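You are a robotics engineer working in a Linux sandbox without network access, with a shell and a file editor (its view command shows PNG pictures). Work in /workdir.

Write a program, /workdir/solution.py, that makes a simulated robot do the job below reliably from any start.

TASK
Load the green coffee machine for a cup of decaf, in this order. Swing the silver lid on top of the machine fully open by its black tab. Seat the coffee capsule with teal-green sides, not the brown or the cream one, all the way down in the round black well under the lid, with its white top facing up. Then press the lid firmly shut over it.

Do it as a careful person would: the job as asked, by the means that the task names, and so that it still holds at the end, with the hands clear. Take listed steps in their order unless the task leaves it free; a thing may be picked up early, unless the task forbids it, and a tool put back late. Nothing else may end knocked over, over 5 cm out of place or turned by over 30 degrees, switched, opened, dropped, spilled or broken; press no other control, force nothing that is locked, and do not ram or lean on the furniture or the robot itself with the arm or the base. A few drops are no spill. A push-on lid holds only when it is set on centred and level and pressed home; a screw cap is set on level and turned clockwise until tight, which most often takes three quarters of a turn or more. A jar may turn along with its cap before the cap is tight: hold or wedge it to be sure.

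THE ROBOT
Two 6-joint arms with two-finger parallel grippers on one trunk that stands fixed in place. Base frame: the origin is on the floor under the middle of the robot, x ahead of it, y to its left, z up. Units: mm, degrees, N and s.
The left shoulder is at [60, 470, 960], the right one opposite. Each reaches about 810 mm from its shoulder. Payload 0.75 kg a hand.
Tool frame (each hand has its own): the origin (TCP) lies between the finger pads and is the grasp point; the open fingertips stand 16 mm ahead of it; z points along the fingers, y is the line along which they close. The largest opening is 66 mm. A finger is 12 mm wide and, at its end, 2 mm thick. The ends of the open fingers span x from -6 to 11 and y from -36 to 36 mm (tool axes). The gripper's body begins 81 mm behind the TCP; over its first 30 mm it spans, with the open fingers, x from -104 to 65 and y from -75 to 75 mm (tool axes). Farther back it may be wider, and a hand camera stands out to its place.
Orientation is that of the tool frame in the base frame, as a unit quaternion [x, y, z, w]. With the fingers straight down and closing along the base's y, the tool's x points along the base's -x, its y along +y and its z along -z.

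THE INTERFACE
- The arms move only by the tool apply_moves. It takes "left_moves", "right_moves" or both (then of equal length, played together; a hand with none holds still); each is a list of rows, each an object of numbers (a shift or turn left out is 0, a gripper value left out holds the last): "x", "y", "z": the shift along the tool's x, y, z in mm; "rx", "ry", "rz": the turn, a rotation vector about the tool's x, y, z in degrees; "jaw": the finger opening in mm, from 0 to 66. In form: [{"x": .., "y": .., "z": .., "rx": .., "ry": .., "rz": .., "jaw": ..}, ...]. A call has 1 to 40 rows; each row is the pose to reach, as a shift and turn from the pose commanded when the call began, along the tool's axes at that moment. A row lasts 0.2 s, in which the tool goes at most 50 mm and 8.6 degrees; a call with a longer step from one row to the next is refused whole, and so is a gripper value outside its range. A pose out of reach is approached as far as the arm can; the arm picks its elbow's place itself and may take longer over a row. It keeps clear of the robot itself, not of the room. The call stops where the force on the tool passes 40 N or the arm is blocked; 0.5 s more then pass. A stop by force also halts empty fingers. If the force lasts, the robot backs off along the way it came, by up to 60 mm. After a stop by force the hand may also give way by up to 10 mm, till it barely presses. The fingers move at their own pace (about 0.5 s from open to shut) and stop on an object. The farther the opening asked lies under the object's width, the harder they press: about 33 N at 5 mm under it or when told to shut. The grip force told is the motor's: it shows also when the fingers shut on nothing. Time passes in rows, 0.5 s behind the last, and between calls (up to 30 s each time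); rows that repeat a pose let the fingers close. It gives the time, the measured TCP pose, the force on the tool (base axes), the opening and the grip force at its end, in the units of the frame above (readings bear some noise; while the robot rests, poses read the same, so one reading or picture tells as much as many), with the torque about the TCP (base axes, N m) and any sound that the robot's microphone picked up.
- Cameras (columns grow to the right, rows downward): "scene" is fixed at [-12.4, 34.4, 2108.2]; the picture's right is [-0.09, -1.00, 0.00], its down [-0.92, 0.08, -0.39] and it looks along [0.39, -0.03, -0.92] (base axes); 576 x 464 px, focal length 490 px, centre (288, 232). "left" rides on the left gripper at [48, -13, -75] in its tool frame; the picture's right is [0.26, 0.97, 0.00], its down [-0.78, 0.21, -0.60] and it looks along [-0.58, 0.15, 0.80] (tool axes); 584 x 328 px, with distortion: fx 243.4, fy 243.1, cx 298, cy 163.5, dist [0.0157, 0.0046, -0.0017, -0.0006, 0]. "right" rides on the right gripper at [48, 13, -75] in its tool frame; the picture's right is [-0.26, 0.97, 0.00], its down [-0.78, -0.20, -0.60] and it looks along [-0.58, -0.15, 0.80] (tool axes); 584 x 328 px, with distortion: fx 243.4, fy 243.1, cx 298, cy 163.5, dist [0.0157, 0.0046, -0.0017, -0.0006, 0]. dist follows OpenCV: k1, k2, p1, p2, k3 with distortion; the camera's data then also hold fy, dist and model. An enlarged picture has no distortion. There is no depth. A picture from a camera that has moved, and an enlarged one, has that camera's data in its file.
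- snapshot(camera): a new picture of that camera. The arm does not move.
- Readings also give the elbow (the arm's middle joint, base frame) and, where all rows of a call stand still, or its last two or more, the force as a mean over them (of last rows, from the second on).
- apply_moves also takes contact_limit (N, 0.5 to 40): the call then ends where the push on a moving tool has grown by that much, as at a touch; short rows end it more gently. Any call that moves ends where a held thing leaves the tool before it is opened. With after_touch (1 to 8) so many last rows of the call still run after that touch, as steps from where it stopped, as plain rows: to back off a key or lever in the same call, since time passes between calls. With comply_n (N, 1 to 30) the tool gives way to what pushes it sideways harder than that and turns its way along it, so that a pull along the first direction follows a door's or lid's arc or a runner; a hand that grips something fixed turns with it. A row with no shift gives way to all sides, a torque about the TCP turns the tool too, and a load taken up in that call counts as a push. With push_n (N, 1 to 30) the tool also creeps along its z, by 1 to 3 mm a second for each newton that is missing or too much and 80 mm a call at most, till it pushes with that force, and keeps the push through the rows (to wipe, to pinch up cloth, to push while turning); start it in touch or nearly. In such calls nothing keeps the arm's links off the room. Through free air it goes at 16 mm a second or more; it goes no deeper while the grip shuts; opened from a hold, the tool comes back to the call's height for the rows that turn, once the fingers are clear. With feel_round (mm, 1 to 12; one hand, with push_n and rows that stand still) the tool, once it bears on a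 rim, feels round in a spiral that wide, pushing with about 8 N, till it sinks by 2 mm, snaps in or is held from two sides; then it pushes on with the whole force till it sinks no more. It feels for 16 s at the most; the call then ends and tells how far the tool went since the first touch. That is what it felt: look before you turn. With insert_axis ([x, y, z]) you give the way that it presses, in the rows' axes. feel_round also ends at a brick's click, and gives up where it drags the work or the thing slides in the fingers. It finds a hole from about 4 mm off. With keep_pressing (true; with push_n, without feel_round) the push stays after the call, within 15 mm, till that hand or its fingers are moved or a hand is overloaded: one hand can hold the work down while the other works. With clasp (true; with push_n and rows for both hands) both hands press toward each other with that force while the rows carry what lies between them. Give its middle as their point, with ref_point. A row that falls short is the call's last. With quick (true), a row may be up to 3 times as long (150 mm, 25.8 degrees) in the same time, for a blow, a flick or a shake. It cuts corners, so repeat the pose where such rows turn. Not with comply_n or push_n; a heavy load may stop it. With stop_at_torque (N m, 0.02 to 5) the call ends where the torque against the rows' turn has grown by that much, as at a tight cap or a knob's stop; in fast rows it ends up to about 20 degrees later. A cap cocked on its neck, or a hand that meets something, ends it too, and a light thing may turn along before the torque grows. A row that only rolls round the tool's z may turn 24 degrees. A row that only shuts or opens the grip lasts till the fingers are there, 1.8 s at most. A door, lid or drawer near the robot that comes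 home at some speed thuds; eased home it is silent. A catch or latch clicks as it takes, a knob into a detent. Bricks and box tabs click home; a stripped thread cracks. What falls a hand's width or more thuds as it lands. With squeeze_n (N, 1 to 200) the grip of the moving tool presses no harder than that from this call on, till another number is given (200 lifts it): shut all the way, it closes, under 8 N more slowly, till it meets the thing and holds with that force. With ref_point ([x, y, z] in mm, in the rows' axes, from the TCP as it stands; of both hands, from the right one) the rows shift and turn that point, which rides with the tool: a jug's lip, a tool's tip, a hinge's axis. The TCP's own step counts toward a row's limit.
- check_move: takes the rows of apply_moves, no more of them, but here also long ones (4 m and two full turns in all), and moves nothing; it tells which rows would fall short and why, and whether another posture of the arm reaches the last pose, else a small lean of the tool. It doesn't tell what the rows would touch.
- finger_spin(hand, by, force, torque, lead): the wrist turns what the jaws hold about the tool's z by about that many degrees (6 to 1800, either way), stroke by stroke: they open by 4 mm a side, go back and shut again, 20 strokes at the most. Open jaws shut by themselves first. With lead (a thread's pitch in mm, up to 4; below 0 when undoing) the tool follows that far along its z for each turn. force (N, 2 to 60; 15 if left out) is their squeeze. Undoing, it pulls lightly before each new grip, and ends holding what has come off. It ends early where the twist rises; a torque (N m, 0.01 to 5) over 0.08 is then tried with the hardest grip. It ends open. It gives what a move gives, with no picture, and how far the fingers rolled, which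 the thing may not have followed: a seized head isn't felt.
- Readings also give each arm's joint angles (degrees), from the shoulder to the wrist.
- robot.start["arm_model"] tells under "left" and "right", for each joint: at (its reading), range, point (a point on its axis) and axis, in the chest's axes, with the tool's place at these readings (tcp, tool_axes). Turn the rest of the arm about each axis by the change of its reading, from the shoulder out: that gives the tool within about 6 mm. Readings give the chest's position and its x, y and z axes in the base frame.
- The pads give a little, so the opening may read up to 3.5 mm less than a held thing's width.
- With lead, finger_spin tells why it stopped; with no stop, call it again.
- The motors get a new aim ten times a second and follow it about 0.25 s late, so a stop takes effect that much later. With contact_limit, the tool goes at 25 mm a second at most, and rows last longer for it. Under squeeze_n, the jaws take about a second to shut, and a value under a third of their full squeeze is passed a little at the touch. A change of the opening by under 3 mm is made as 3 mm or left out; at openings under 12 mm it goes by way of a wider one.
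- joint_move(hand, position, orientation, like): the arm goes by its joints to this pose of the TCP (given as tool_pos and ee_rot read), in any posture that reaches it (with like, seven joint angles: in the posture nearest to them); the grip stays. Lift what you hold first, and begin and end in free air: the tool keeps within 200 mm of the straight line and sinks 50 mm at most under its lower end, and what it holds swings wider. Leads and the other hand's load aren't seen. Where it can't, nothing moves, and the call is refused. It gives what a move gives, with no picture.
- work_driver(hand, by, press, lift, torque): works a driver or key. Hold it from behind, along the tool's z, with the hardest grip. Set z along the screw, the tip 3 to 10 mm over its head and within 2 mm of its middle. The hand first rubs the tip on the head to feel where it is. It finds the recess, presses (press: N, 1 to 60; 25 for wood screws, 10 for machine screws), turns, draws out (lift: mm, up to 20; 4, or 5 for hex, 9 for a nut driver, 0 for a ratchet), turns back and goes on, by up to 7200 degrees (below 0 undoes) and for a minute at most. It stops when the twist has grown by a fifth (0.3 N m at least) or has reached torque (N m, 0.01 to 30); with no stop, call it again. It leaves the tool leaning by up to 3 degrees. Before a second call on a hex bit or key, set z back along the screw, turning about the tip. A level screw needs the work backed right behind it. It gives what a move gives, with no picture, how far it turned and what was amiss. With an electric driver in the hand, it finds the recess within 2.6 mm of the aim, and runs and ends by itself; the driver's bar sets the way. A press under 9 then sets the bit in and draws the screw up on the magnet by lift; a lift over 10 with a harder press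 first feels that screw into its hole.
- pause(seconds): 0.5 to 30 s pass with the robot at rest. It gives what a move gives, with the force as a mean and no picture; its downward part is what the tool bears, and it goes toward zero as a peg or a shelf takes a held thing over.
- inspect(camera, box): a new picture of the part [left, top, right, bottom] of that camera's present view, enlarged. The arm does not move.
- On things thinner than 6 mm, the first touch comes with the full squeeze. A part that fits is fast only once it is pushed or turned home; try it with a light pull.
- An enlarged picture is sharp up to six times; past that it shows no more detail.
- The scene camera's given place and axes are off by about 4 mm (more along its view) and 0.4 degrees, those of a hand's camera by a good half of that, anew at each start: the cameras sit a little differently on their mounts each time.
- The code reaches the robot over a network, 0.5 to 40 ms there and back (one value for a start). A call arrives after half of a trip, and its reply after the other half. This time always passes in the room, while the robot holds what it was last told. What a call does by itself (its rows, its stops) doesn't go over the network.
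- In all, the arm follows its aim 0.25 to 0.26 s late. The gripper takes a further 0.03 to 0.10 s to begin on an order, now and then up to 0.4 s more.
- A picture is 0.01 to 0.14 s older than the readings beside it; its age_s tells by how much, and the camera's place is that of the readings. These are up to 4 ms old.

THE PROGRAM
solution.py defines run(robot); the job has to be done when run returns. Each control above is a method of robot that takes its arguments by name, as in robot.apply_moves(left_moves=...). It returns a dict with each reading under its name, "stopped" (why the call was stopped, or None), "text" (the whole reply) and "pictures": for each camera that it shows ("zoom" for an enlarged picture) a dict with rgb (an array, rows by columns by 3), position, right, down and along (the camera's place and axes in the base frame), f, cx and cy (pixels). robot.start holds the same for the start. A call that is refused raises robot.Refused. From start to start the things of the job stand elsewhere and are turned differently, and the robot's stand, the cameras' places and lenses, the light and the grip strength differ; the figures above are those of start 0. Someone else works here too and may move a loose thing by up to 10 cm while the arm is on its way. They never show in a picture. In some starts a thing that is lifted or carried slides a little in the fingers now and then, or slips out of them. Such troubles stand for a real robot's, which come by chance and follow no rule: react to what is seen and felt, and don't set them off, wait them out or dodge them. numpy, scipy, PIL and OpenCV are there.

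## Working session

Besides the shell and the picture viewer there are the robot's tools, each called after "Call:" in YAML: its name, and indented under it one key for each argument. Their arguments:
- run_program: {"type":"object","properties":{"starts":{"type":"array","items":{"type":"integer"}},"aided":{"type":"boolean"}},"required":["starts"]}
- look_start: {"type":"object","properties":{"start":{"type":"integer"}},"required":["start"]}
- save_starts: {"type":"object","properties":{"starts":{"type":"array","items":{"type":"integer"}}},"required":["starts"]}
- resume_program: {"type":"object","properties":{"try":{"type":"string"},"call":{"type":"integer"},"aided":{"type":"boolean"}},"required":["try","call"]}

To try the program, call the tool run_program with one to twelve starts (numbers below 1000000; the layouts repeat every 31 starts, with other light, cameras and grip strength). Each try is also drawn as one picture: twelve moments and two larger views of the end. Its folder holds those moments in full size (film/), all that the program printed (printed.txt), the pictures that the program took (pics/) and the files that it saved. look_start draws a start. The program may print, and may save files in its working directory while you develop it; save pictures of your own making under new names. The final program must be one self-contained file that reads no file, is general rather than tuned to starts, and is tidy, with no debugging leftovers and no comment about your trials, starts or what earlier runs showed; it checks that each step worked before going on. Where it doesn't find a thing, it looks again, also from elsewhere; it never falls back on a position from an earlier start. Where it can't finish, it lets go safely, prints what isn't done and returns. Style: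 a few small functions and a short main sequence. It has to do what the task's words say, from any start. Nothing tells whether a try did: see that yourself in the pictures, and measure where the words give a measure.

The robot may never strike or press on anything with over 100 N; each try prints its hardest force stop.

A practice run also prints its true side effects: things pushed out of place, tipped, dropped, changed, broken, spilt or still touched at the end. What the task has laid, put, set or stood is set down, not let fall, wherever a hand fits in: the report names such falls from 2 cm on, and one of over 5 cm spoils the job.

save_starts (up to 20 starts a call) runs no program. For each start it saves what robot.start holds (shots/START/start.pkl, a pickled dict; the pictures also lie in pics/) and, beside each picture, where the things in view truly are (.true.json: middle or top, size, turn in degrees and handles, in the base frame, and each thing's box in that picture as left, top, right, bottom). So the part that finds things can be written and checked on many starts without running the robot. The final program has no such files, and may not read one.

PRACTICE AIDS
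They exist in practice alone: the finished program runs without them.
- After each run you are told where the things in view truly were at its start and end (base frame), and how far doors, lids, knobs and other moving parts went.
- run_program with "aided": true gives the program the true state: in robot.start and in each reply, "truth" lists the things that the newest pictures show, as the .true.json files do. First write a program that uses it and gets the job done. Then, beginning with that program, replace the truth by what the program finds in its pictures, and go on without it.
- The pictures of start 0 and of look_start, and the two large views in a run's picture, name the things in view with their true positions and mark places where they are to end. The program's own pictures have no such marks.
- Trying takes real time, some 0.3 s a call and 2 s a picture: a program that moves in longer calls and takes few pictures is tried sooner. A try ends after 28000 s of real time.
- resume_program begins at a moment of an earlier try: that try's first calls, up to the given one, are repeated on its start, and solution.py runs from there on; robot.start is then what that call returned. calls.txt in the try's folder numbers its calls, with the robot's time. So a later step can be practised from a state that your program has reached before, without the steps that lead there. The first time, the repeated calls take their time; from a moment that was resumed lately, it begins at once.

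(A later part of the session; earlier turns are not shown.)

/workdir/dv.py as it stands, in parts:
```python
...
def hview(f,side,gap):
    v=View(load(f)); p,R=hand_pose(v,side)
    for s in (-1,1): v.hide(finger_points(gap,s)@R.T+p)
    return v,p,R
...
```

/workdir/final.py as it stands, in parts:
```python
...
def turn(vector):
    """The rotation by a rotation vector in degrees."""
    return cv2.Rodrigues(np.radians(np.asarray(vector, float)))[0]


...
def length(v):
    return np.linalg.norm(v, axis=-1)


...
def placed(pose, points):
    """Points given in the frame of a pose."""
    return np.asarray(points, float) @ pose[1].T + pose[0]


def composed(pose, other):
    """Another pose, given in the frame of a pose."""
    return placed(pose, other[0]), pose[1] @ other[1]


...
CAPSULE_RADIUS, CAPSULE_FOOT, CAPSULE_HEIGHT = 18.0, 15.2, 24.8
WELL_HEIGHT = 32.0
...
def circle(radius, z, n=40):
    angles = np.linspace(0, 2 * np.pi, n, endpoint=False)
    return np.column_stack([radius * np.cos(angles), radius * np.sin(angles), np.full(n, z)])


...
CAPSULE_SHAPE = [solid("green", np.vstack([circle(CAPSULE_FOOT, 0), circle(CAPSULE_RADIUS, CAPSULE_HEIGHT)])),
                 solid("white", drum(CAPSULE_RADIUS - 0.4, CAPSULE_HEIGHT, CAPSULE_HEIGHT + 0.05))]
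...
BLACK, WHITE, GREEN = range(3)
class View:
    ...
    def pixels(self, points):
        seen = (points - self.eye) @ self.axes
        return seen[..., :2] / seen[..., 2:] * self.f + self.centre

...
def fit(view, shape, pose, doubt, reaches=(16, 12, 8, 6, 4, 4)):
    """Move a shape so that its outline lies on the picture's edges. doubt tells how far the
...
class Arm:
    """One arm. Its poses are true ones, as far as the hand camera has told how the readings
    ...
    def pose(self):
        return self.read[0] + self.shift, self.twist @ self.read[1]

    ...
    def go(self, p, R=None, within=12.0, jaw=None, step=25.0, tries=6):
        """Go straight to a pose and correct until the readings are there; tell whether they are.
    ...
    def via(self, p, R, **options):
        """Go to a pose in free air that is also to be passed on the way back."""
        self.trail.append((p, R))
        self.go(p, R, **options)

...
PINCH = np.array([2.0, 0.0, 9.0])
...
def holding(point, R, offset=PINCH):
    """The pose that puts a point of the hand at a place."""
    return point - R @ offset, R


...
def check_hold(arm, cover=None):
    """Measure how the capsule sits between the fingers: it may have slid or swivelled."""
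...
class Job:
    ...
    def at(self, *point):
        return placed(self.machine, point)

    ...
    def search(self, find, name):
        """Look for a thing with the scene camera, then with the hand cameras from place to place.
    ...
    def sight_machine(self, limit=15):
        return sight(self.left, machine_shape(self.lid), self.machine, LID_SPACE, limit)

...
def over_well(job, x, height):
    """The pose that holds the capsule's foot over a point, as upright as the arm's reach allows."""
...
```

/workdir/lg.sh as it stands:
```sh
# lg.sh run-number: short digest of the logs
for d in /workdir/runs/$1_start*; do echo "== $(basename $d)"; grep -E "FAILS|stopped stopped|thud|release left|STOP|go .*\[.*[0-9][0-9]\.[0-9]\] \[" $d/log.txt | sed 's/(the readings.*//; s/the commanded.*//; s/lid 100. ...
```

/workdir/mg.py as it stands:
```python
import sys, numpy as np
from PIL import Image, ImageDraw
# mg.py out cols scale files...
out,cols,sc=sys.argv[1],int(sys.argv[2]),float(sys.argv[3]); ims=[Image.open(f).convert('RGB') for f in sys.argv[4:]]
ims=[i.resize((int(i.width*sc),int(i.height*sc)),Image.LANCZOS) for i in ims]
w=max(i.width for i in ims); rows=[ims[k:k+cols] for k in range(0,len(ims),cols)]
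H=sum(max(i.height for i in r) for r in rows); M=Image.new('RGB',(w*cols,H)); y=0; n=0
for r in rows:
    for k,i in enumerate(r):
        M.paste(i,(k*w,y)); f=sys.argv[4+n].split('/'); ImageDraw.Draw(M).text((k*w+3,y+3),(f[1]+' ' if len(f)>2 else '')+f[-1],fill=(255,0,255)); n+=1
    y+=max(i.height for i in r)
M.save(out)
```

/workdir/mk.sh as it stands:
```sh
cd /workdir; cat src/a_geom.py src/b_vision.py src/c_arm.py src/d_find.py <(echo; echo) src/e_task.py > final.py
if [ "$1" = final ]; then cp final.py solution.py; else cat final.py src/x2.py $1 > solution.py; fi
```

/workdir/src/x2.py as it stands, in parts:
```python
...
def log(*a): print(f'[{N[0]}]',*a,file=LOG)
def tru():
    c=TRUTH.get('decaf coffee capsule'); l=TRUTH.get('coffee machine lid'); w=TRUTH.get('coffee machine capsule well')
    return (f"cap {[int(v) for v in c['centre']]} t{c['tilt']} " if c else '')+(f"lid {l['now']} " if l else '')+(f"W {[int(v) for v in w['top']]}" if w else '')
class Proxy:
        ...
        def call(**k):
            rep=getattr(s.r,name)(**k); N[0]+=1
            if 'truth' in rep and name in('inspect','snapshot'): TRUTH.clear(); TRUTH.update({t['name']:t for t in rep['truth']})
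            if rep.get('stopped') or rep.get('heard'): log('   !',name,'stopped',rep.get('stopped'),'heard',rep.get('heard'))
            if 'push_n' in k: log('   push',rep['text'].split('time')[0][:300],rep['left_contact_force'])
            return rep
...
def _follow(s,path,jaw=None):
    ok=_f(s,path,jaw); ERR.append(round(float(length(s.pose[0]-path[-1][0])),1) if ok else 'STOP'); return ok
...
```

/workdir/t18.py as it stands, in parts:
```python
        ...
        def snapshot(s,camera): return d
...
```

```bash
cd /workdir; bash lg.sh 015 170; echo; sed -n '/pick left/,/put_back/p' runs/015_start22/log.txt | cut -c1-200 | head -20; grep -B6 -A6 "stopped stopped" runs/015_start10/log.txt | cut -c1-260; grep -B3 -A4 FAILS runs/015_start8/log.txt | cut -c1-200
```

```text
== 015_start10
[17]    ! apply_moves stopped stopped in row 4 (left hand): the force on the tool passed its limit at 40 N 
[18]      go left [ 425.4   10.  1194.4] [15.9, 'STOP', 15.4] [1.51, 0.45]
[19]    ! apply_moves stopped stopped in row 5 (left hand): the force on the tool passed its limit at 40 N 
[21]      go left [ 425.4   19.8 1216. ] ['STOP', 14.8, 1.4] [1.51, 0.45]
[53]      go right [ 438.7 -334.8  958.1] [3.1, 2.1, 1.5] [1.04, 0.43]
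[101] release left gap 32.2 in hand [11.  -4.   2.1] axis [-0.66, -0.0, -0.75] est [ 433.6   50.3 1163.6] | cap [443, 54, 1164] t8 lid 99.5 W [440, 55, 1136]
== 015_start11
[49]      go right [ 328.3 -324.2  962.9] [2.2, 4.6, 1.3] [0.75, 0.45]
[99] release left gap 34.3 in hand [11.9 -0.4 11.3] axis [-0.78, -0.02, -0.62] est [ 436.8  104.6 1165.5] | cap [441, 108, 1166] t0 
[121]      go left [ 369.   168.2 1260.2] [7.0, 5.2, 1.3] [1.01, 0.33]
== 015_start22
[81]      go left [ 333.2 -124.3  958.1] [2.3, 8.0, 0.8] [1.1, 0.53]
[98] insert FAILS the capsule does not go into the well 0.42 cap [437, 57, 1163] t13 
[108] release left gap 33.4 in hand [12.6  0.1 12.5] axis [-0.78, -0.01, -0.62] est [ 338.7 -129.4  943.2] | cap [338, -120, 949] t0 
[150] release left gap 33.1 in hand [ 5.8 -3.6 12.4] axis [-0.85, 0.0, -0.52] est [ 438.8   43.4 1163.6] | cap [437, 57, 1161] t12 
[172]      go left [ 373.4  113.4 1253.8] [6.9, 4.8, 1.1] [0.8, 0.42]
== 015_start7
[17]      go left [ 423.7   15.1 1203.9] [15.2, 12.0] [1.51, 0.36]
[98] release left gap 33.8 in hand [ 7.5 -4.2  9.1] axis [-0.72, 0.0, -0.7] est [ 433.9   57.9 1175.5] | cap [441, 55, 1167] t12 
== 015_start8
[17]      go left [ 474.1   13.2 1200.2] [17.5, 14.3] [1.41, 0.45]
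[44] sight FAILS the right hand's camera does not show the thing where it was 0.04 cap [392, -429, 949] t0 
[44] pick FAILS the right hand's camera does not show the thing where it was 0.04 cap [392, -429, 949] t0 
[108] release left gap 32.9 in hand [ 9.3  3.  11.5] axis [-0.81, -0.01, -0.59] est [ 482.3   60.6 1170.9] | cap [486, 57, 1168] t19 
[130]      go left [ 418.6  124.3 1262.6] [4.2, 6.1, 2.8] [1.02, 0.41]
[141]      go left [ 473.    10.7 1165.5] [10.1, 9.3] [1.02, 0.4]
== 015_start9
[17]      go left [ 384.8   11.  1184.9] [5.4, 2.8, 3.4, 2.2] [1.12, 0.46]
[20]      go left [ 419.5   14.4 1203.7] [16.8, 15.6] [1.43, 0.52]
[60]      go right [ 326.1 -114.2  966.8] [4.7, 4.4] [0.87, 0.42]
[98]      go left [ 426.7   58.8 1185.5] [2.7, 4.1] [1.07, 0.4]
[100] release left gap 33.1 in hand [ 8.5 -4.7  6.5] axis [-0.7, -0.03, -0.71] est [ 430.3   53.7 1171.1] | cap [439, 55, 1164] t11 
[122]      go left [ 365.   124.6 1266.1] [7.6, 5.8, 0.4] [0.99, 0.41]

[84] pick left gap 33.4 in hand [12.5  3.5 14.7] axis [-0.81, -0.01, -0.58] est [ 339.1 -123.4  965.5]
[86] check_hold 1.0 gap 33.4 in hand [13.5  0.5 14. ] axis [-0.82, -0.02, -0.57] est [ 302.5    3.3 1140.9] | cap [301, 13, 1149] t2 lid 100.0 W [440, 55, 1136]
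[89] sight left 0.93 shift [ 14.7   7.7 -14. ] twist [0.3 1.8 4.2] | cap [362, 55, 1191] t13 lid 100.0 W [440, 55, 1136]
[91] sight left 0.9 shift [ 15.3   7.8 -15. ] twist [0.9 2.4 3.5] | cap [387, 55, 1193] t12 lid 100.0 W [440, 55, 1136]
[93] check_hold 1.0 gap 33.1 in hand [13.3 -0.1 13.9] axis [-0.82, -0.02, -0.58] est [ 435.    45.7 1189.8] | cap [432, 54, 1196] t12 lid 100.0 W [440, 55, 1136]
[97] check_hold 0.42 gap 33.1 in hand [10.  -4.5 19.4] axis [-0.53, -0.04, -0.85] est [ 446.    43.7 1156.6] | cap [437, 57, 1163] t13 lid 100.0 W [440, 55, 1136]
[98] insert FAILS the capsule does not go into the well 0.42 cap [437, 57, 1163] t13 lid 100.0 W [440, 55, 1136]
[105] check_hold 0.9 gap 33.1 in hand [12.6  0.1 12.5] axis [-0.78, -0.01, -0.62] est [ 337.8 -118.8  976.8] | cap [336, -109, 981] t1 lid 100.0 W [440, 55, 1136]
[108] release left gap 33.4 in hand [12.6  0.1 12.5] axis [-0.78, -0.01, -0.62] est [ 338.7 -129.4  943.2] | cap [338, -120, 949] t0 lid 100.0 W [440, 55, 1136]
[110] put_back cap [338, -120, 949] t0 lid 100.0 W [440, 55, 1136]
[136] pick left gap 33.1 in hand [14.   0.6 16.7] axis [-0.81, 0.0, -0.58] est [ 339.4 -129.2  962. ]
[138] check_hold 1.0 gap 33.1 in hand [13.9 -0.1 16.3] axis [-0.82, -0.03, -0.58] est [ 307.1    2.9 1139.1] | cap [305, 13, 1147] t2 lid 100.0 W [440, 55, 1136]
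[141] sight left 0.98 shift [ 13.9   6.7 -14.8] twist [0.6 1.6 4.5] | cap [363, 56, 1194] t13 lid 100.0 W [440, 55, 1136]
[143] sight left 0.92 shift [ 14.6   7.  -14.2] twist [0.6 2.1 4.2] | cap [387, 56, 1194] t12 lid 100.0 W [440, 55, 1136]
[145] check_hold 1.0 gap 33.1 in hand [14.3 -0.2 16.9] axis [-0.82, -0.0, -0.57] est [ 434.1   47.5 1189.2] | cap [431, 56, 1195] t13 lid 100.0 W [440, 55, 1136]
[149] check_hold 0.0 gap 33.1 in hand [ 5.8 -3.6 12.4] axis [-0.85, 0.0, -0.52] est [ 438.8   43.4 1163.6] | cap [437, 57, 1161] t12 lid 100.0 W [440, 55, 1136]
[150] release left gap 33.1 in hand [ 5.8 -3.6 12.4] axis [-0.85, 0.0, -0.52] est [ 438.8   43.4 1163.6] | cap [437, 57, 1161] t12 lid 100.0 W [440, 55, 1136]
[152] insert ok
[159] lid_angle 101.0 | cap [441, 57, 1148] t0 lid 100.0 W [440, 55, 1136]
[160] lid_angle 101.0 | cap [441, 57, 1148] t0 lid 100.0 W [440, 55, 1136]
[5] lid_angle 2.0 | cap [441, -330, 948] t0 lid -0.0 W [440, 55, 1136]
[6] lid_angle 1.0 | cap [441, -330, 948] t0 lid -0.0 W [440, 55, 1136]
[6] survey 0.85 [ 439.4   55.2 1131.4] yaw -0.0 lid 1.0 | cap [441, -330, 948] t0 lid -0.0 W [440, 55, 1136]
[9] sight left 0.79 shift [-13.6 -14.4  -6. ] twist [ 1.8 -2.2  0.2] | cap [441, -330, 948] t0 lid -0.0 W [440, 55, 1136]
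[11] sight left 1.0 shift [-17.2  -5.6   0.3] twist [ 2.3 -1.4 -1.5] | cap [441, -330, 948] t0 lid -0.0 W [440, 55, 1136]
[13] sight left 0.98 shift [-16.7  -4.9   0.5] twist [ 2.2 -0.9 -2.1] | cap [441, -330, 948] t0 lid -0.0 W [440, 55, 1136]
[17]    ! apply_moves stopped stopped in row 4 (left hand): the force on the tool passed its limit at 40 N (the readings are from after the stop); the commanded pose is now the measured one heard None
[18]      go left [ 425.4   10.  1194.4] [15.9, 'STOP', 15.4] [1.51, 0.45]
[19]    ! apply_moves stopped stopped in row 5 (left hand): the force on the tool passed its limit at 40 N (the readings are from after the stop); the commanded pose is now the measured one heard None
[21]      go left [ 425.4   19.8 1216. ] ['STOP', 14.8, 1.4] [1.51, 0.45]
[35] lid_angle 100.0 | cap [441, -330, 948] t0 lid 99.5 W [440, 55, 1136]
[36] lid_angle 100.0 | cap [441, -330, 948] t0 lid 99.5 W [440, 55, 1136]
[36] survey 0.78 [ 439.3   54.5 1131.4] yaw -0.1 lid 100.0 | cap [441, -330, 948] t0 lid 99.5 W [440, 55, 1136]
[39] lid_angle 100.0 | cap [441, -330, 948] t0 lid 99.5 W [440, 55, 1136]
[40] lid_angle 100.0 | cap [441, -330, 948] t0 lid 99.5 W [440, 55, 1136]
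[39] find_capsule 0.42 [ 381.5 -366.7  938.6] axis [-0.0, 0.01, 1.0] | cap [380, -367, 948] t0 lid 100.0 W [490, 55, 1136]
[40] plan_move right take z [0.52, 0.17, -0.84] x [-0.8, -0.26, -0.54] put z [0.37, 0.4, -0.84] x [-0.57, -0.62, -0.54] at [ 382.8 -116.6  938.5] axis [0.0, 0.0, 1.0]
[42] sight right 1.0 shift [ 1.7 -0.  11.7] twist [1.1 1.9 0.3] | cap [380, -367, 948] t0 lid 100.0 W [490, 55, 1136]
[44] sight FAILS the right hand's camera does not show the thing where it was 0.04 cap [392, -429, 949] t0 lid 100.0 W [490, 55, 1136]
[44] pick FAILS the right hand's camera does not show the thing where it was 0.04 cap [392, -429, 949] t0 lid 100.0 W [490, 55, 1136]
[50] lid_angle 100.0 | cap [394, -439, 948] t0 lid 100.0 W [490, 55, 1136]
[51] lid_angle 100.0 | cap [394, -439, 948] t0 lid 100.0 W [490, 55, 1136]
[51] survey 0.83 [ 487.6   58.5 1138.5] yaw 0.1 lid 100.0 | cap [394, -439, 948] t0 lid 100.0 W [490, 55, 1136]
[51] is_seated False 0.67 | cap [394, -439, 948] t0 lid 100.0 W [490, 55, 1136]
```

```bash
cd /workdir && cat > pk.py <<'E'
import sys,glob,re,json
# pk.py run-folder call... : picture files taken at these (1-based log) calls
def pics(run):
    calls=[l for l in open(f'{run}/calls.txt')]
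    return calls
E
sed -n 95,99p runs/015_start22/calls.txt | cut -c1-250; ls runs/015_start22/pics | grep png | sed -n 28,50p | tr '\n' ' '
```

```text
95 101.9 s apply_moves
96 102.6 s apply_moves
97 102.6 s inspect
98 104.1 s apply_moves
99 105.6 s apply_moves
068_scene.png 075_scene.png 076_scene.png 077_zoom.png 078_zoom.png 079_scene.png 080_zoom.png 085_zoom.png 087_zoom.png 089_zoom.png 094_zoom.png 099_zoom.png 102_zoom.png 104_zoom.png 106_zoom.png 111_zoom.png 120_zoom.png 124_scene.png 132_scene.png 133_scene.png 134_zoom.png 135_zoom.png 136_scene.png 
```

```bash
cd /workdir && cat > pk.py <<'E'
import sys,glob
def pic(run,call):
    """the zoom picture of an inspect call"""
    n=[int(l.split()[0]) for l in open(f'{run}/calls.txt') if l[0].isdigit() and 'inspect' in l]
    return sorted(glob.glob(f'{run}/pics/*_zoom.png'))[n.index(call)]
if __name__=='__main__': print(*[pic('runs/'+a.split(':')[0],int(a.split(':')[1])) for a in sys.argv[1:]])
E
grep -B1 "release left" runs/015_start*/log.txt | grep check_hold | cut -c1-60; python3 mg.py v/a.png 2 1.2 $(python3 pk.py 015_start22:93 015_start22:97 015_start22:149 015_start10:100 015_start11:98 015_start8:107)
```

```text
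runs/015_start10/log.txt-[100] check_hold 0.9 gap 32.2 in ha
runs/015_start11/log.txt-[98] check_hold 1.0 gap 34.3 in han
runs/015_start22/log.txt-[105] check_hold 0.9 gap 33.1 in ha
runs/015_start22/log.txt-[149] check_hold 0.0 gap 33.1 in ha
runs/015_start7/log.txt-[97] check_hold 0.9 gap 33.8 in hand
runs/015_start8/log.txt-[107] check_hold 1.0 gap 32.9 in han
runs/015_start9/log.txt-[99] check_hold 0.86 gap 33.1 in han
```

View /workdir/v/a.png

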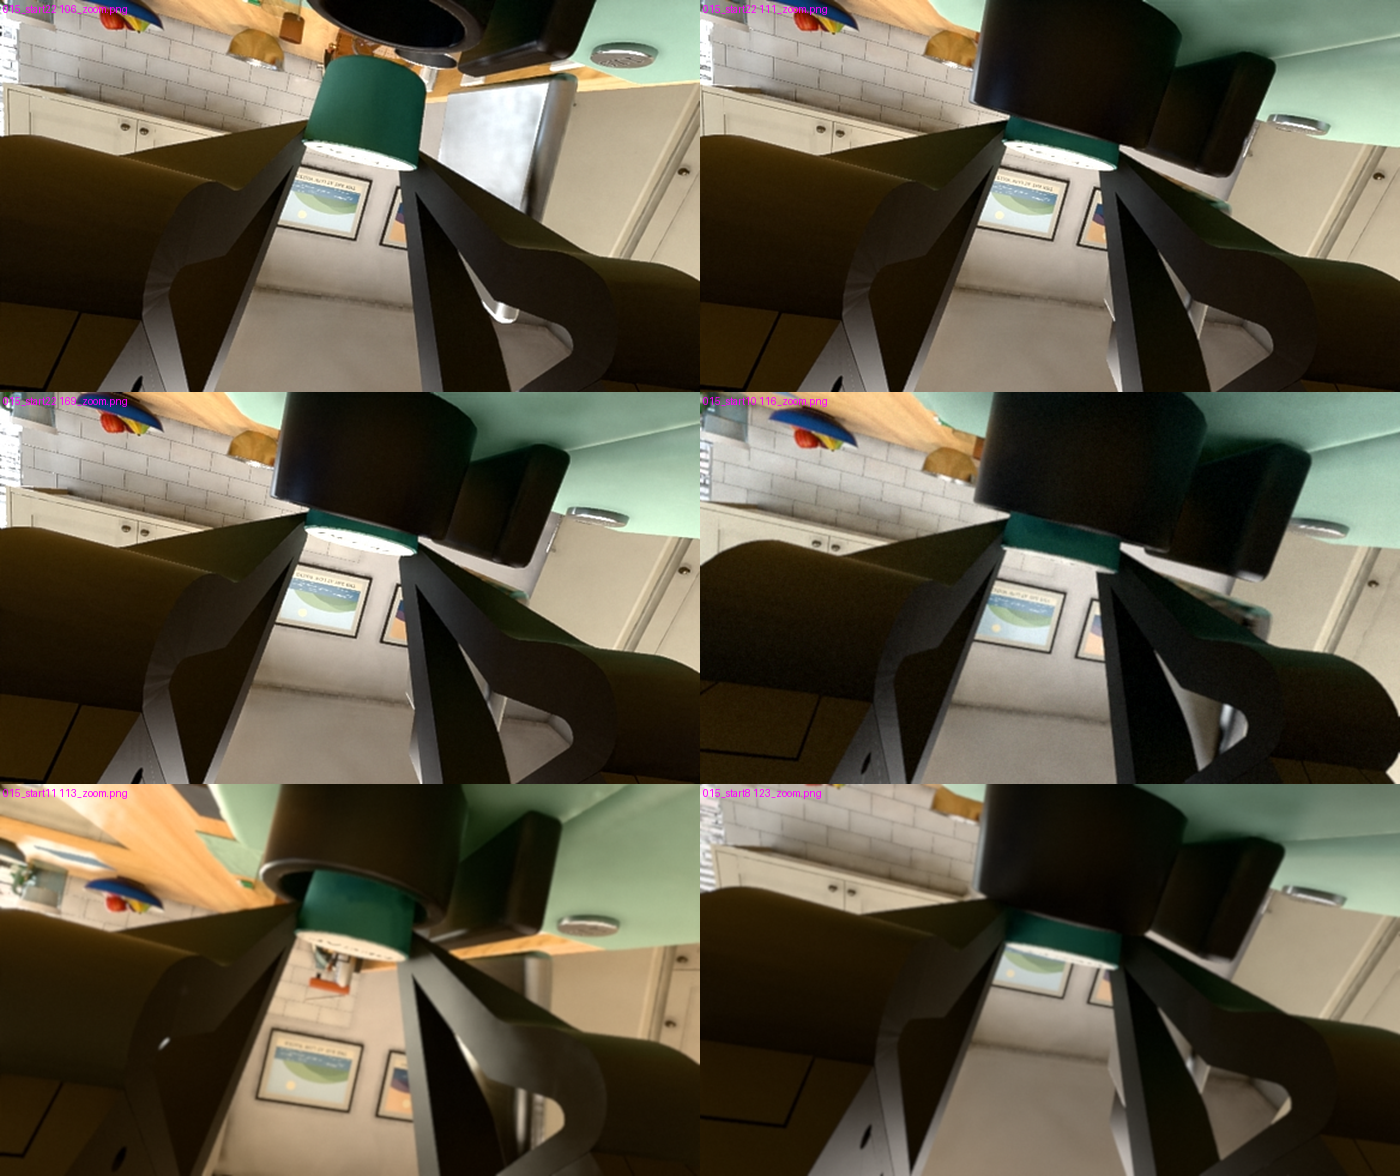

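```bash
cd /workdir && cat > t20.py <<'E'
exec(open('dv.py').read())
from pk import pic
import re
for run in sorted(glob.glob('runs/015_start*')):
    L=[l for l in open(run+'/log.txt') if 'check_hold' in l]
    for a,b in zip(L,L[1:]):
        n,m=[int(re.match(r'\[(\d+)',l)[1]) for l in (a,b)]
        z=float(re.search(r'est \[.* (\S+)\] \|',a)[1])
        if z<1180 or m-n>8: continue
        c=np.array(re.search(r'in hand \[(.*?)\]',a)[1].split(),float); ax=np.array(eval(re.search(r'axis (\[.*?\])',a)[1])); ax/=length(ax)
        w=np.cross(Z,ax); R0=turn(w/length(w)*np.degrees(np.arccos(ax[2]))); held=(c-12.4*ax,R0)
        v,p,R=hview(pic(run,m),'left',33); out=[]
        for sw,sl in ((0,0),(-12,0),(12,0),(-25,0),(25,0),(0,3),(0,7)):
            h=composed(holding(PINCH,turn(sw*Y)),(held[0]+sl*ax,held[1]))
            seen,share=fit(v,CAPSULE_SHAPE[1:],composed((p,R),h),(1,1,1,3,3,3),(6,4,4))
            out.append(round(share,2))
        print(run,m,*out)
E
python3 t20.py
```

```text
runs/015_start10 100 0.87 0.31 0.48 0.3 0.32 0.43 0.72
runs/015_start11 98 1.0 0.5 0.93 0.25 0.58 0.93 0.33
runs/015_start22 97 1.0 0.9 1.0 0.81 0.9 0.6 0.0
runs/015_start22 149 1.0 0.66 1.0 0.72 0.81 0.48 0.5
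runs/015_start7 97 0.93 0.42 0.48 0.06 0.75 0.52 0.77
runs/015_start8 107 1.0 0.52 1.0 0.31 0.52 0.0 0.0
runs/015_start9 99 0.8 0.5 0.42 0.56 0.58 0.43 0.75
```

```bash
cd /workdir && sed -i 's/seen,share=fit(v,CAPSULE_SHAPE\[1:\],composed((p,R),h),(1,1,1,3,3,3),(6,4,4))/share=agreement(v,CAPSULE_SHAPE[1:],composed((p,R),h)); seen,s2=fit(v,CAPSULE_SHAPE[1:],composed((p,R),h),(.5,.5,.5,.5,.5,.5),(4,4))/; s/out.append(round(share,2))/out.append(f"{share:.2f}|{s2:.2f}")/; s/((0,0),(-12,0),(12,0),(-25,0),(25,0),(0,3),(0,7))/((0,0),(-5,0),(5,0),(-12,0),(12,0),(-25,0),(25,0),(0,1.5),(0,4))/' t20.py && python3 t20.py
```

```text
runs/015_start10 100 0.48|0.52 0.00|0.45 0.03|0.03 0.00|0.19 0.03|0.28 0.17|0.26 0.29|0.29 0.34|0.35 0.06|0.23
runs/015_start11 98 1.00|1.00 0.10|0.57 0.80|0.93 0.06|0.10 0.79|0.93 0.19|0.19 0.40|0.57 0.03|1.00 0.10|0.17
runs/015_start22 97 0.50|1.00 0.33|0.50 0.70|0.69 0.00|0.27 0.03|0.50 0.24|0.28 0.58|0.58 0.20|0.20 0.52|0.52
runs/015_start22 149 0.70|1.00 0.52|0.50 0.68|0.71 0.23|0.48 0.50|0.50 0.12|0.41 0.61|0.58 0.17|0.10 0.30|0.30
runs/015_start7 97 0.17|0.53 0.53|0.93 0.10|0.10 0.12|0.29 0.50|0.47 0.12|0.12 0.34|0.34 0.47|0.50 0.00|0.00
runs/015_start8 107 0.57|1.00 0.50|0.48 0.50|0.50 0.00|0.00 0.32|0.57 0.06|0.31 0.03|0.12 0.00|0.00 0.16|0.13
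runs/015_start9 99 0.00|0.53 0.23|0.83 0.10|0.10 0.47|0.47 0.19|0.32 0.16|0.19 0.16|0.13 0.32|0.39 0.03|0.10
```

```bash
cd /workdir && cat > src/x3.py <<'E'
_send=Arm.send
def _s(s,aims,jaw=None,**o):
    r=_send(s,aims,jaw,**o); return r
_note=Arm.note
def _n(s,rep):
    _note(s,rep); s.force=np.array(rep[s.side+'_contact_force'])
Arm.note=_n
def _follow2(s,path,jaw=None):
    ok=_follow(s,path,jaw)
    if N[0]<26: log('      f',path[-1][0],'err',s.pose[0]-path[-1][0],'lead',s.aim[0]-s.read[0],'F',s.force)
    return ok
Arm.follow=_follow2
def insert(job):
    arm = job.left
    arm.go(*job.porch)
    arm.shift, arm.twist = job.correction
    check_hold(arm)
    arm.via(*over_well(job, -110, 45))
    for x in (-75, -50):
        arm.go(*over_well(job, x, 40), within=4)
        job.sight_machine(25)
    arm.go(*over_well(job, -5, 44), within=4)
    for off in ((0,0),(0,-12),(-14,0),(12,0),(0,0),(16,0)):
        check_hold(arm)
        above, R = over_well(job, 0, WELL_HEIGHT + 6)
        above=above+[*off,0]
        low = np.array([*above[:2], holding(job.at(0, 0, WELL_HEIGHT + 6), R)[0][2]])
        arm.go(above, R, within=2); f0=arm.force
        arm.go(low, R, within=9, step=4, tries=1)
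        job.robot.snapshot(camera='scene'); log('OFF',off,'way',round(above[2]-low[2],1),'err',arm.pose[0]-low,'dF',arm.force-f0,tru())
        arm.go(above + 5 * Z, R, step=8)
    raise SystemExit
_run2=run
def run(robot):
    try: _run2(robot)
    except SystemExit: pass
E
bash mk.sh src/x3.py
```

```text
(no output)
```

Call:
run_program:
  starts: [10,11,22]
  aided: true

```text
start 10: the program ran to its end; ended at 130 s after 130 calls; force stops 1, the hardest at 40 N; side effects: decaf capsule is still touched; picture: runs/016_start10/film.png
truly, at the start (base frame, mm): coffee machine lid middle [440.0, 51.0, 1173.0], turned to -0.0 degrees (shut 0.0, open 100.0); decaf coffee capsule middle [441.0, -330.0, 948.0], turned 43.0 degrees; coffee machine capsule well top [440.0, 55.0, 1136.0], turned 0.0 degrees; coffee machine plug middle [340.0, 323.0, 1026.0], turned 0.0 degrees; coffee machine cord middle [356.0, 277.0, 951.0]; coffee machine small cup key middle [410.0, 170.0, 1138.0], slid to -0.0 (shut 0.0, open 2.0); coffee machine large cup key middle [470.0, 170.0, 1138.0], slid to -0.0 (shut 0.0, open 2.0); coffee machine middle [497.0, 105.0, 1052.0], turned 0.0 degrees; stirring spoon middle [480.0, -160.0, 940.0], turned -165.0 degrees; coffee machine tank middle [568.0, 170.0, 1034.0], turned 0.0 degrees; milk frother plug middle [680.0, 323.0, 1026.0], turned 0.0 degrees
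truly, at the end (base frame, mm): coffee machine lid middle [440.0, 103.0, 1217.0], turned to 99.2 degrees (shut 0.0, open 100.0); decaf coffee capsule middle [458.0, 56.0, 1187.0], turned 126.0 degrees; coffee machine large cup key middle [470.0, 170.0, 1138.0], slid to -0.0 (shut 0.0, open 2.0); coffee machine small cup key middle [410.0, 170.0, 1138.0], slid to -0.0 (shut 0.0, open 2.0); coffee machine middle [497.0, 105.0, 1052.0], turned 0.0 degrees; coffee machine tank middle [568.0, 170.0, 1034.0], turned 0.0 degrees; mild coffee capsule middle [555.0, -62.0, 948.0], turned 180.0 degrees; strong coffee capsule middle [600.0, -50.0, 948.0], turned 180.0 degrees; coffee machine plug middle [340.0, 323.0, 1026.0], turned 0.0 degrees; milk jug middle [710.0, -60.0, 986.0], turned -30.0 degrees; stirring spoon middle [480.0, -160.0, 940.0], turned -165.0 degrees; coffee machine cord middle [356.0, 277.0, 951.0]; wrapped shortbread middle [570.0, -180.0, 943.0], turned -150.0 degrees; frother jug middle [784.0, 170.0, 1033.0], turned 0.0 degrees; milk frother plug middle [680.0, 323.0, 1026.0], turned 0.0 degrees; milk frother start key middle [760.0, 98.0, 968.0], slid to -0.0 (shut 0.0, open 2.0)
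truly, parts that move: coffee machine lid turns from 0 (shut) to 100 (open) degrees: -0 at the start, -0 to 99.2 on the way, 99.2 at the end; coffee machine small cup key slides from 0 (shut) to 2 (open) mm: -0 at the start, -0 to -0 on the way, -0 at the end; coffee machine large cup key slides from 0 (shut) to 2 (open) mm: -0 at the start, -0 to -0 on the way, -0 at the end; milk frother start key slides from 0 (shut) to 2 (open) mm: -0 at the start, -0 to -0 on the way, -0 at the end

start 11: the program ran to its end; ended at 169 s after 167 calls; force stops 0; side effects: decaf capsule is still touched; coffee lid is still touched; picture: runs/016_start11/film.png
truly, at the start (base frame, mm): coffee machine lid middle [440.0, 101.0, 1173.0], turned to -0.0 degrees (shut 0.0, open 100.0); decaf coffee capsule middle [332.0, -320.0, 948.0], turned -161.0 degrees; coffee machine capsule well top [440.0, 105.0, 1136.0], turned 0.0 degrees; coffee machine plug middle [340.0, 373.0, 1026.0], turned 0.0 degrees; coffee machine cord middle [356.0, 327.0, 951.0]; coffee machine small cup key middle [410.0, 220.0, 1138.0], slid to -0.0 (shut 0.0, open 2.0); coffee machine large cup key middle [470.0, 220.0, 1138.0], slid to -0.0 (shut 0.0, open 2.0); coffee machine middle [497.0, 155.0, 1052.0], turned 0.0 degrees; coffee machine tank middle [568.0, 220.0, 1034.0], turned 0.0 degrees; milk frother plug middle [680.0, 373.0, 1026.0], turned 0.0 degrees
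truly, at the end (base frame, mm): coffee machine lid middle [440.0, 154.0, 1217.0], turned to 100.0 degrees (shut 0.0, open 100.0); decaf coffee capsule middle [458.0, 107.0, 1184.0], turned -74.0 degrees; coffee machine large cup key middle [470.0, 220.0, 1138.0], slid to -0.0 (shut 0.0, open 2.0); coffee machine small cup key middle [410.0, 220.0, 1138.0], slid to -0.0 (shut 0.0, open 2.0); coffee machine middle [497.0, 155.0, 1052.0], turned 0.0 degrees; coffee machine tank middle [568.0, 220.0, 1034.0], turned 0.0 degrees; mild coffee capsule middle [555.0, -12.0, 948.0], turned 180.0 degrees; strong coffee capsule middle [600.0, 0.0, 948.0], turned 180.0 degrees; coffee machine plug middle [340.0, 373.0, 1026.0], turned 0.0 degrees; milk jug middle [710.0, -10.0, 986.0], turned -30.0 degrees; stirring spoon middle [480.0, -110.0, 940.0], turned -165.0 degrees; coffee machine cord middle [356.0, 327.0, 951.0]; wrapped shortbread middle [570.0, -130.0, 943.0], turned -150.0 degrees; frother jug middle [784.0, 220.0, 1033.0], turned 0.0 degrees; milk frother plug middle [680.0, 373.0, 1026.0], turned 0.0 degrees; milk frother start key middle [760.0, 148.0, 968.0], slid to -0.0 (shut 0.0, open 2.0)
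truly, parts that move: coffee machine lid turns from 0 (shut) to 100 (open) degrees: -0 at the start, -0 to 100 on the way, 100 at the end; coffee machine small cup key slides from 0 (shut) to 2 (open) mm: -0 at the start, -0 to -0 on the way, -0 at the end; coffee machine large cup key slides from 0 (shut) to 2 (open) mm: -0 at the start, -0 to -0 on the way, -0 at the end; milk frother start key slides from 0 (shut) to 2 (open) mm: -0 at the start, -0 to -0 on the way, -0 at the end
load_capsule: the left hand's camera does not show the thing where it was

start 22: the program ran to its end; ended at 131 s after 131 calls; force stops 0; side effects: decaf capsule is still touched; picture: runs/016_start22/film.png
truly, at the start (base frame, mm): coffee machine lid middle [440.0, 51.0, 1173.0], turned to -0.0 degrees (shut 0.0, open 100.0); decaf coffee capsule middle [504.0, -280.0, 948.0], turned 5.0 degrees; coffee machine capsule well top [440.0, 55.0, 1136.0], turned 0.0 degrees; coffee machine plug middle [340.0, 323.0, 1026.0], turned 0.0 degrees; coffee machine cord middle [356.0, 277.0, 951.0]; coffee machine small cup key middle [410.0, 170.0, 1138.0], slid to -0.0 (shut 0.0, open 2.0); coffee machine large cup key middle [470.0, 170.0, 1138.0], slid to -0.0 (shut 0.0, open 2.0); coffee machine middle [497.0, 105.0, 1052.0], turned 0.0 degrees; stirring spoon middle [480.0, -160.0, 940.0], turned -165.0 degrees; coffee machine tank middle [568.0, 170.0, 1034.0], turned 0.0 degrees; milk frother plug middle [680.0, 323.0, 1026.0], turned 0.0 degrees
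truly, at the end (base frame, mm): coffee machine lid middle [440.0, 104.0, 1217.0], turned to 100.0 degrees (shut 0.0, open 100.0); decaf coffee capsule middle [457.0, 55.0, 1182.0], turned 77.0 degrees; coffee machine large cup key middle [470.0, 170.0, 1138.0], slid to -0.0 (shut 0.0, open 2.0); coffee machine small cup key middle [410.0, 170.0, 1138.0], slid to -0.0 (shut 0.0, open 2.0); coffee machine middle [497.0, 105.0, 1052.0], turned 0.0 degrees; coffee machine tank middle [568.0, 170.0, 1034.0], turned 0.0 degrees; mild coffee capsule middle [555.0, -62.0, 948.0], turned 180.0 degrees; strong coffee capsule middle [600.0, -50.0, 948.0], turned 180.0 degrees; coffee machine plug middle [340.0, 323.0, 1026.0], turned 0.0 degrees; stirring spoon middle [480.0, -160.0, 940.0], turned -165.0 degrees; coffee machine cord middle [356.0, 277.0, 951.0]; milk jug middle [710.0, -60.0, 986.0], turned -30.0 degrees; wrapped shortbread middle [570.0, -180.0, 943.0], turned -150.0 degrees; frother jug middle [784.0, 170.0, 1033.0], turned 0.0 degrees; milk frother plug middle [680.0, 323.0, 1026.0], turned 0.0 degrees; milk frother start key middle [760.0, 98.0, 968.0], slid to -0.0 (shut 0.0, open 2.0)
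truly, parts that move: coffee machine lid turns from 0 (shut) to 100 (open) degrees: -0 at the start, -0 to 100 on the way, 100 at the end; coffee machine small cup key slides from 0 (shut) to 2 (open) mm: -0 at the start, -0 to -0 on the way, -0 at the end; coffee machine large cup key slides from 0 (shut) to 2 (open) mm: -0 at the start, -0 to -0 on the way, -0 at the end; milk frother start key slides from 0 (shut) to 2 (open) mm: -0 at the start, -0 to -0 on the way, -0 at the end
```

```bash
cd /workdir && for s in 10 11 22; do echo == $s; grep -E "      f|stopped" runs/016_start$s/log.txt | sed -n 5,13p | cut -c1-170; grep -E "OFF|FAILS" runs/016_start$s/log.txt | cut -c1-170; done
```

```text
== 10
[10]       f [ 326.3    6.4 1184.9] err [ 3.9  1.2 -4.3] lead [ 2.2  1.  -0. ] F [-1.  -4.   6.7]
[12]       f [ 370.9    6.3 1178.6] err [-1.9  2.4  1.5] lead [ 4.3 -1.6  5.1] F [-7.  21.5 -8.3]
[14]       f [ 390.7    6.3 1175.8] err [ 0.3 -1.9 -1.1] lead [4.1 0.6 6.2] F [-8.4 22.3 -6.9]
[15]       f [ 425.4    6.2 1171. ] err [0.3 0.4 0.8] lead [3.6 0.4 4.6] F [-10.   22.7  -7.5]
[16]       f [ 425.4   10.  1194.4] err [  2.1  -5.5 -14.7] lead [-2.9 16.3 44.3] F [  6.4 -18.4  -6. ]
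[17]       f [ 425.4   10.  1194.4] err [ -0.3  -3.4 -14.3] lead [-4.8 20.9 51.8] F [ 14.2 -33.7  -3.1]
[18]    ! apply_moves stopped stopped in row 3 (left hand): the force on the tool passed its limit at 40 N (the readings are from after the stop); the commanded pose is n
[18]       f [ 425.4   19.8 1216. ] err [ -1.4  -7.8 -15.1] lead [0. 0. 0.] F [ 1.3 -0.6  4.6]
[19]       f [ 425.4   19.8 1216. ] err [  0.8  -3.6 -10.2] lead [-2.8  9.5 21.5] F [  9.4 -23.8   6.2]
[96] OFF (0, 0) way 22.6 err [0.6 0.3 1. ] dF [ 2.3 -3.5  3.6] cap [441, 55, 1169] t10 lid 98.9 W [440, 55, 1136]
[101] OFF (0, -12) way 22.4 err [ 0.5  0.8 11.6] dF [ 22.6 -51.1  30.3] cap [441, 44, 1180] t9 lid 98.9 
[111] OFF (-14, 0) way 22.4 err [0.6 2.1 9.9] dF [ 14.  -26.8  10.8] cap [431, 57, 1178] t10 lid 98.9 
[116] OFF (12, 0) way 23.1 err [-0.1 -0.3  9.5] dF [ 25.4 -46.7  27.2] cap [453, 55, 1177] t15 lid 98.9 
[124] OFF (0, 0) way 23.0 err [-0.8  1.5 -0.1] dF [  8.1 -18.3  11.9] cap [439, 57, 1168] t14 lid 98.9 W [440, 55, 1136]
[129] OFF (16, 0) way 23.1 err [-0.5 -0.5  9.6] dF [ 25.3 -49.4  25.5] cap [455, 55, 1178] t14 lid 98.9 
== 11
[10]       f [ 325.3   54.  1188. ] err [ 1.7  1.  -5.6] lead [2.4 0.5 0.3] F [-1.4 -2.3  4.7]
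[12]       f [ 369.8   54.2 1181.7] err [-1.  -0.5  2.6] lead [3.5 0.5 4.4] F [-5.  16.5 -4.9]
[14]       f [ 389.6   54.2 1178.9] err [-0.3 -0.4 -0.6] lead [ 3.6  1.6 -0.4] F [-0.6 -2.4  6.2]
[15]       f [ 424.3   54.4 1174. ] err [1.4 0.3 1. ] lead [2.3 1.  5. ] F [-7.8 15.5 -4.5]
[16]       f [ 424.3   57.8 1197.7] err [-0.5  0.2 -1.4] lead [-1.6 11.2 27. ] F [-1.2 -1.7 -8.5]
[17]       f [ 424.2   67.4 1219.7] err [-1.   0.3  0.5] lead [-1.1 11.8 20.3] F [  6.8 -19.8   5.4]
[18]       f [ 424.2   82.4 1238.3] err [-0.1 -0.3  1.5] lead [-1.7 12.7 18.5] F [  5.5 -17.3   4.5]
[19]       f [ 424.1  101.8 1252.3] err [-0.2 -0.2  0.5] lead [-2.3 13.2 17.3] F [  5.7 -18.    5.1]
[20]       f [ 424.   124.2 1260.8] err [0.  0.9 1.3] lead [-3.1 12.4 15.2] F [  7.4 -16.6   5.4]
[74] sight FAILS the left hand's camera does not show the thing where it was 0.28 cap [425, -82, 948] t0 lid 100.0 W [440, 105, 1136]
[74] pick FAILS the left hand's camera does not show the thing where it was 0.28 cap [425, -82, 948] t0 lid 100.0 W [440, 105, 1136]
[137] OFF (0, 0) way 19.1 err [-0.9 -0.4  0.8] dF [ 12.9 -18.4   5.1] cap [440, 107, 1169] t0 lid 100.0 
[142] OFF (0, -12) way 19.0 err [-0.8  0.4  9.6] dF [ 20.2 -38.8  29.4] cap [440, 95, 1178] t2 lid 100.0 
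[148] OFF (-14, 0) way 18.5 err [-0.9  3.6 10.2] dF [-2.2  0.9  3.1] cap [427, 110, 1179] t2 lid 100.0 
[155] OFF (12, 0) way 18.3 err [-0.6 -2.2  9.7] dF [ 12.3 -21.5  24.1] cap [455, 105, 1179] t2 lid 100.0 W [440, 105, 1136]
[161] OFF (0, 0) way 18.1 err [-1.2 -0.1  3.2] dF [-3.   0.5  0.7] cap [441, 107, 1172] t2 lid 100.0 
[166] OFF (16, 0) way 18.4 err [-1.  -1.5  9.4] dF [ 24.8 -41.1  30. ] cap [457, 105, 1179] t2 lid 100.0 
== 22
[10]       f [ 329.2   -1.9 1181.9] err [ 2.4 -1.4 -4.5] lead [-0.6  0.3 -0.1] F [ 0.3 -4.1  6.7]
[12]       f [ 373.8   -1.8 1175.7] err [-1.   0.8  1.2] lead [3.1 0.8 4.4] F [-6.8 21.  -8.4]
[14]       f [ 393.6   -1.8 1172.9] err [ 0.4 -0.6 -1.5] lead [2.7 2.  0.4] F [-0.9 -5.5  7.3]
[15]       f [ 428.2   -1.7 1168. ] err [0.2 1.3 1.1] lead [2.3 0.4 5.8] F [-8.  21.6 -7.6]
[16]       f [ 428.2    1.8 1191.7] err [-0.2 -0.1  2. ] lead [-1.2 11.3 28.2] F [-1.4 -0.8 -7.9]
[17]       f [ 428.2   11.3 1213.7] err [-1.  -1.2 -2.3] lead [-0.6 12.9 21.4] F [  6.6 -25.5   6.9]
[18]       f [ 428.1   26.4 1232.3] err [-0.1  0.1 -0.1] lead [-1.1 13.7 21.8] F [  6.6 -23.9   7.9]
[19]       f [ 428.1   45.8 1246.3] err [-0.3  2.1  2.1] lead [-1.5 12.  19. ] F [  6.2 -21.1   7.5]
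[20]       f [ 428.    68.2 1254.8] err [-0.8 -1.   1.1] lead [-1.2 13.1 17.3] F [  6.2 -20.3   6.6]
[95] OFF (0, 0) way 27.1 err [ 1.8 -1.6 -4. ] dF [  8.9 -21.9   4.3] cap [442, 55, 1159] t12 lid 100.0 W [440, 55, 1136]
[101] OFF (0, -12) way 27.3 err [-1.4  3.7 15.5] dF [ 11.7 -37.8  22.4] cap [439, 47, 1178] t15 lid 100.0 
[107] OFF (-14, 0) way 26.7 err [-1.4  2.3 17.9] dF [-2.2  2.   4.8] cap [428, 58, 1181] t11 lid 100.0 
[118] OFF (12, 0) way 26.6 err [-3.8  1.5 15. ] dF [  8.6 -23.4  20.9] cap [452, 57, 1178] t12 lid 100.0 
[125] OFF (0, 0) way 26.6 err [-1.   0.4 -0.8] dF [-1.4  0.8 -3. ] cap [440, 57, 1162] t10 lid 100.0 W [440, 55, 1136]
[130] OFF (16, 0) way 26.5 err [-1.4  1.7 15.8] dF [ 17.9 -42.8  25.9] cap [456, 57, 1179] t11 lid 100.0 
```

```bash
cd /workdir && cat > t20.py <<'E'
exec(open('dv.py').read())
from pk import pic
import re
def prof(v,pose):
    walls=[placed(pose,circle(CAPSULE_FOOT+z*.11,z)) for z in (1,3,5,7,10,13,16,19,22)]
    P=np.array([w[length(w-v.eye).argmin()] for w in walls])
    return map_coordinates(v.cues[GREEN],v.pixels(P).T[::-1]-.5,order=1,mode='nearest')
for run in sorted(glob.glob('runs/015_start*')):
    L=[l for l in open(run+'/log.txt') if 'check_hold' in l]
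    for a,b in zip(L,L[1:]):
        n,m=[int(re.match(r'\[(\d+)',l)[1]) for l in (a,b)]
        z=float(re.search(r'est \[.* (\S+)\] \|',a)[1])
        if z<1180 or m-n>8: continue
        c=np.array(re.search(r'in hand \[(.*?)\]',a)[1].split(),float); ax=np.array(eval(re.search(r'axis (\[.*?\])',a)[1])); ax/=length(ax)
        w=np.cross(Z,ax); R0=turn(w/length(w)*np.degrees(np.arccos(ax[2]))); held=(c-12.4*ax,R0); o=[]
        for k in (n,m):
            v,p,R=hview(pic(run,k),'left',33); o.append(prof(v,composed((p,R),held)))
        print(run[5:],*o,re.search(r'cap .*? t\d+',b)[0])
E
python3 t20.py
```

```text
015_start10 [1.3 1.3 1.3 1.4 1.3 1.3 1.3 1.3 1.2] [-0.2 -0.2 -0.2 -0.2 -0.1 -0.1 -0.   1.7  1.4] cap [443, 54, 1164] t8
015_start11 [0.9 1.  1.  1.  1.  0.9 0.9 0.9 0.8] [-0.4 -0.4 -0.4 -0.1  1.6  1.4  1.   1.   0.9] cap [441, 108, 1166] t0
015_start22 [1.3 1.3 1.3 1.3 1.3 1.2 1.2 1.2 1. ] [-0.4 -0.4 -0.4 -0.4 -0.3 -0.4 -0.4  0.2  1.4] cap [437, 57, 1163] t13
015_start22 [1.3 1.2 1.2 1.2 1.2 1.2 1.2 1.1 1. ] [-0.4 -0.3 -0.4 -0.4 -0.4 -0.4 -0.4 -0.4  1.4] cap [437, 57, 1161] t12
015_start7 [1.4 1.4 1.3 1.4 1.3 1.3 1.3 1.3 1.2] [-0.4 -0.2 -0.3 -0.3 -0.3 -0.   1.4  1.5  1.6] cap [441, 55, 1167] t12
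015_start8 [1.4 1.3 1.3 1.2 1.2 1.2 1.2 1.1 1.1] [-0.3 -0.4 -0.4 -0.3 -0.3 -0.3  0.1  1.5  1.3] cap [486, 57, 1168] t19
015_start9 [1.  1.  1.  0.9 1.  1.  0.9 0.9 0.7] [-0.5 -0.5 -0.5 -0.5 -0.5 -0.5 -0.3  1.4  1.1] cap [439, 55, 1164] t11
```

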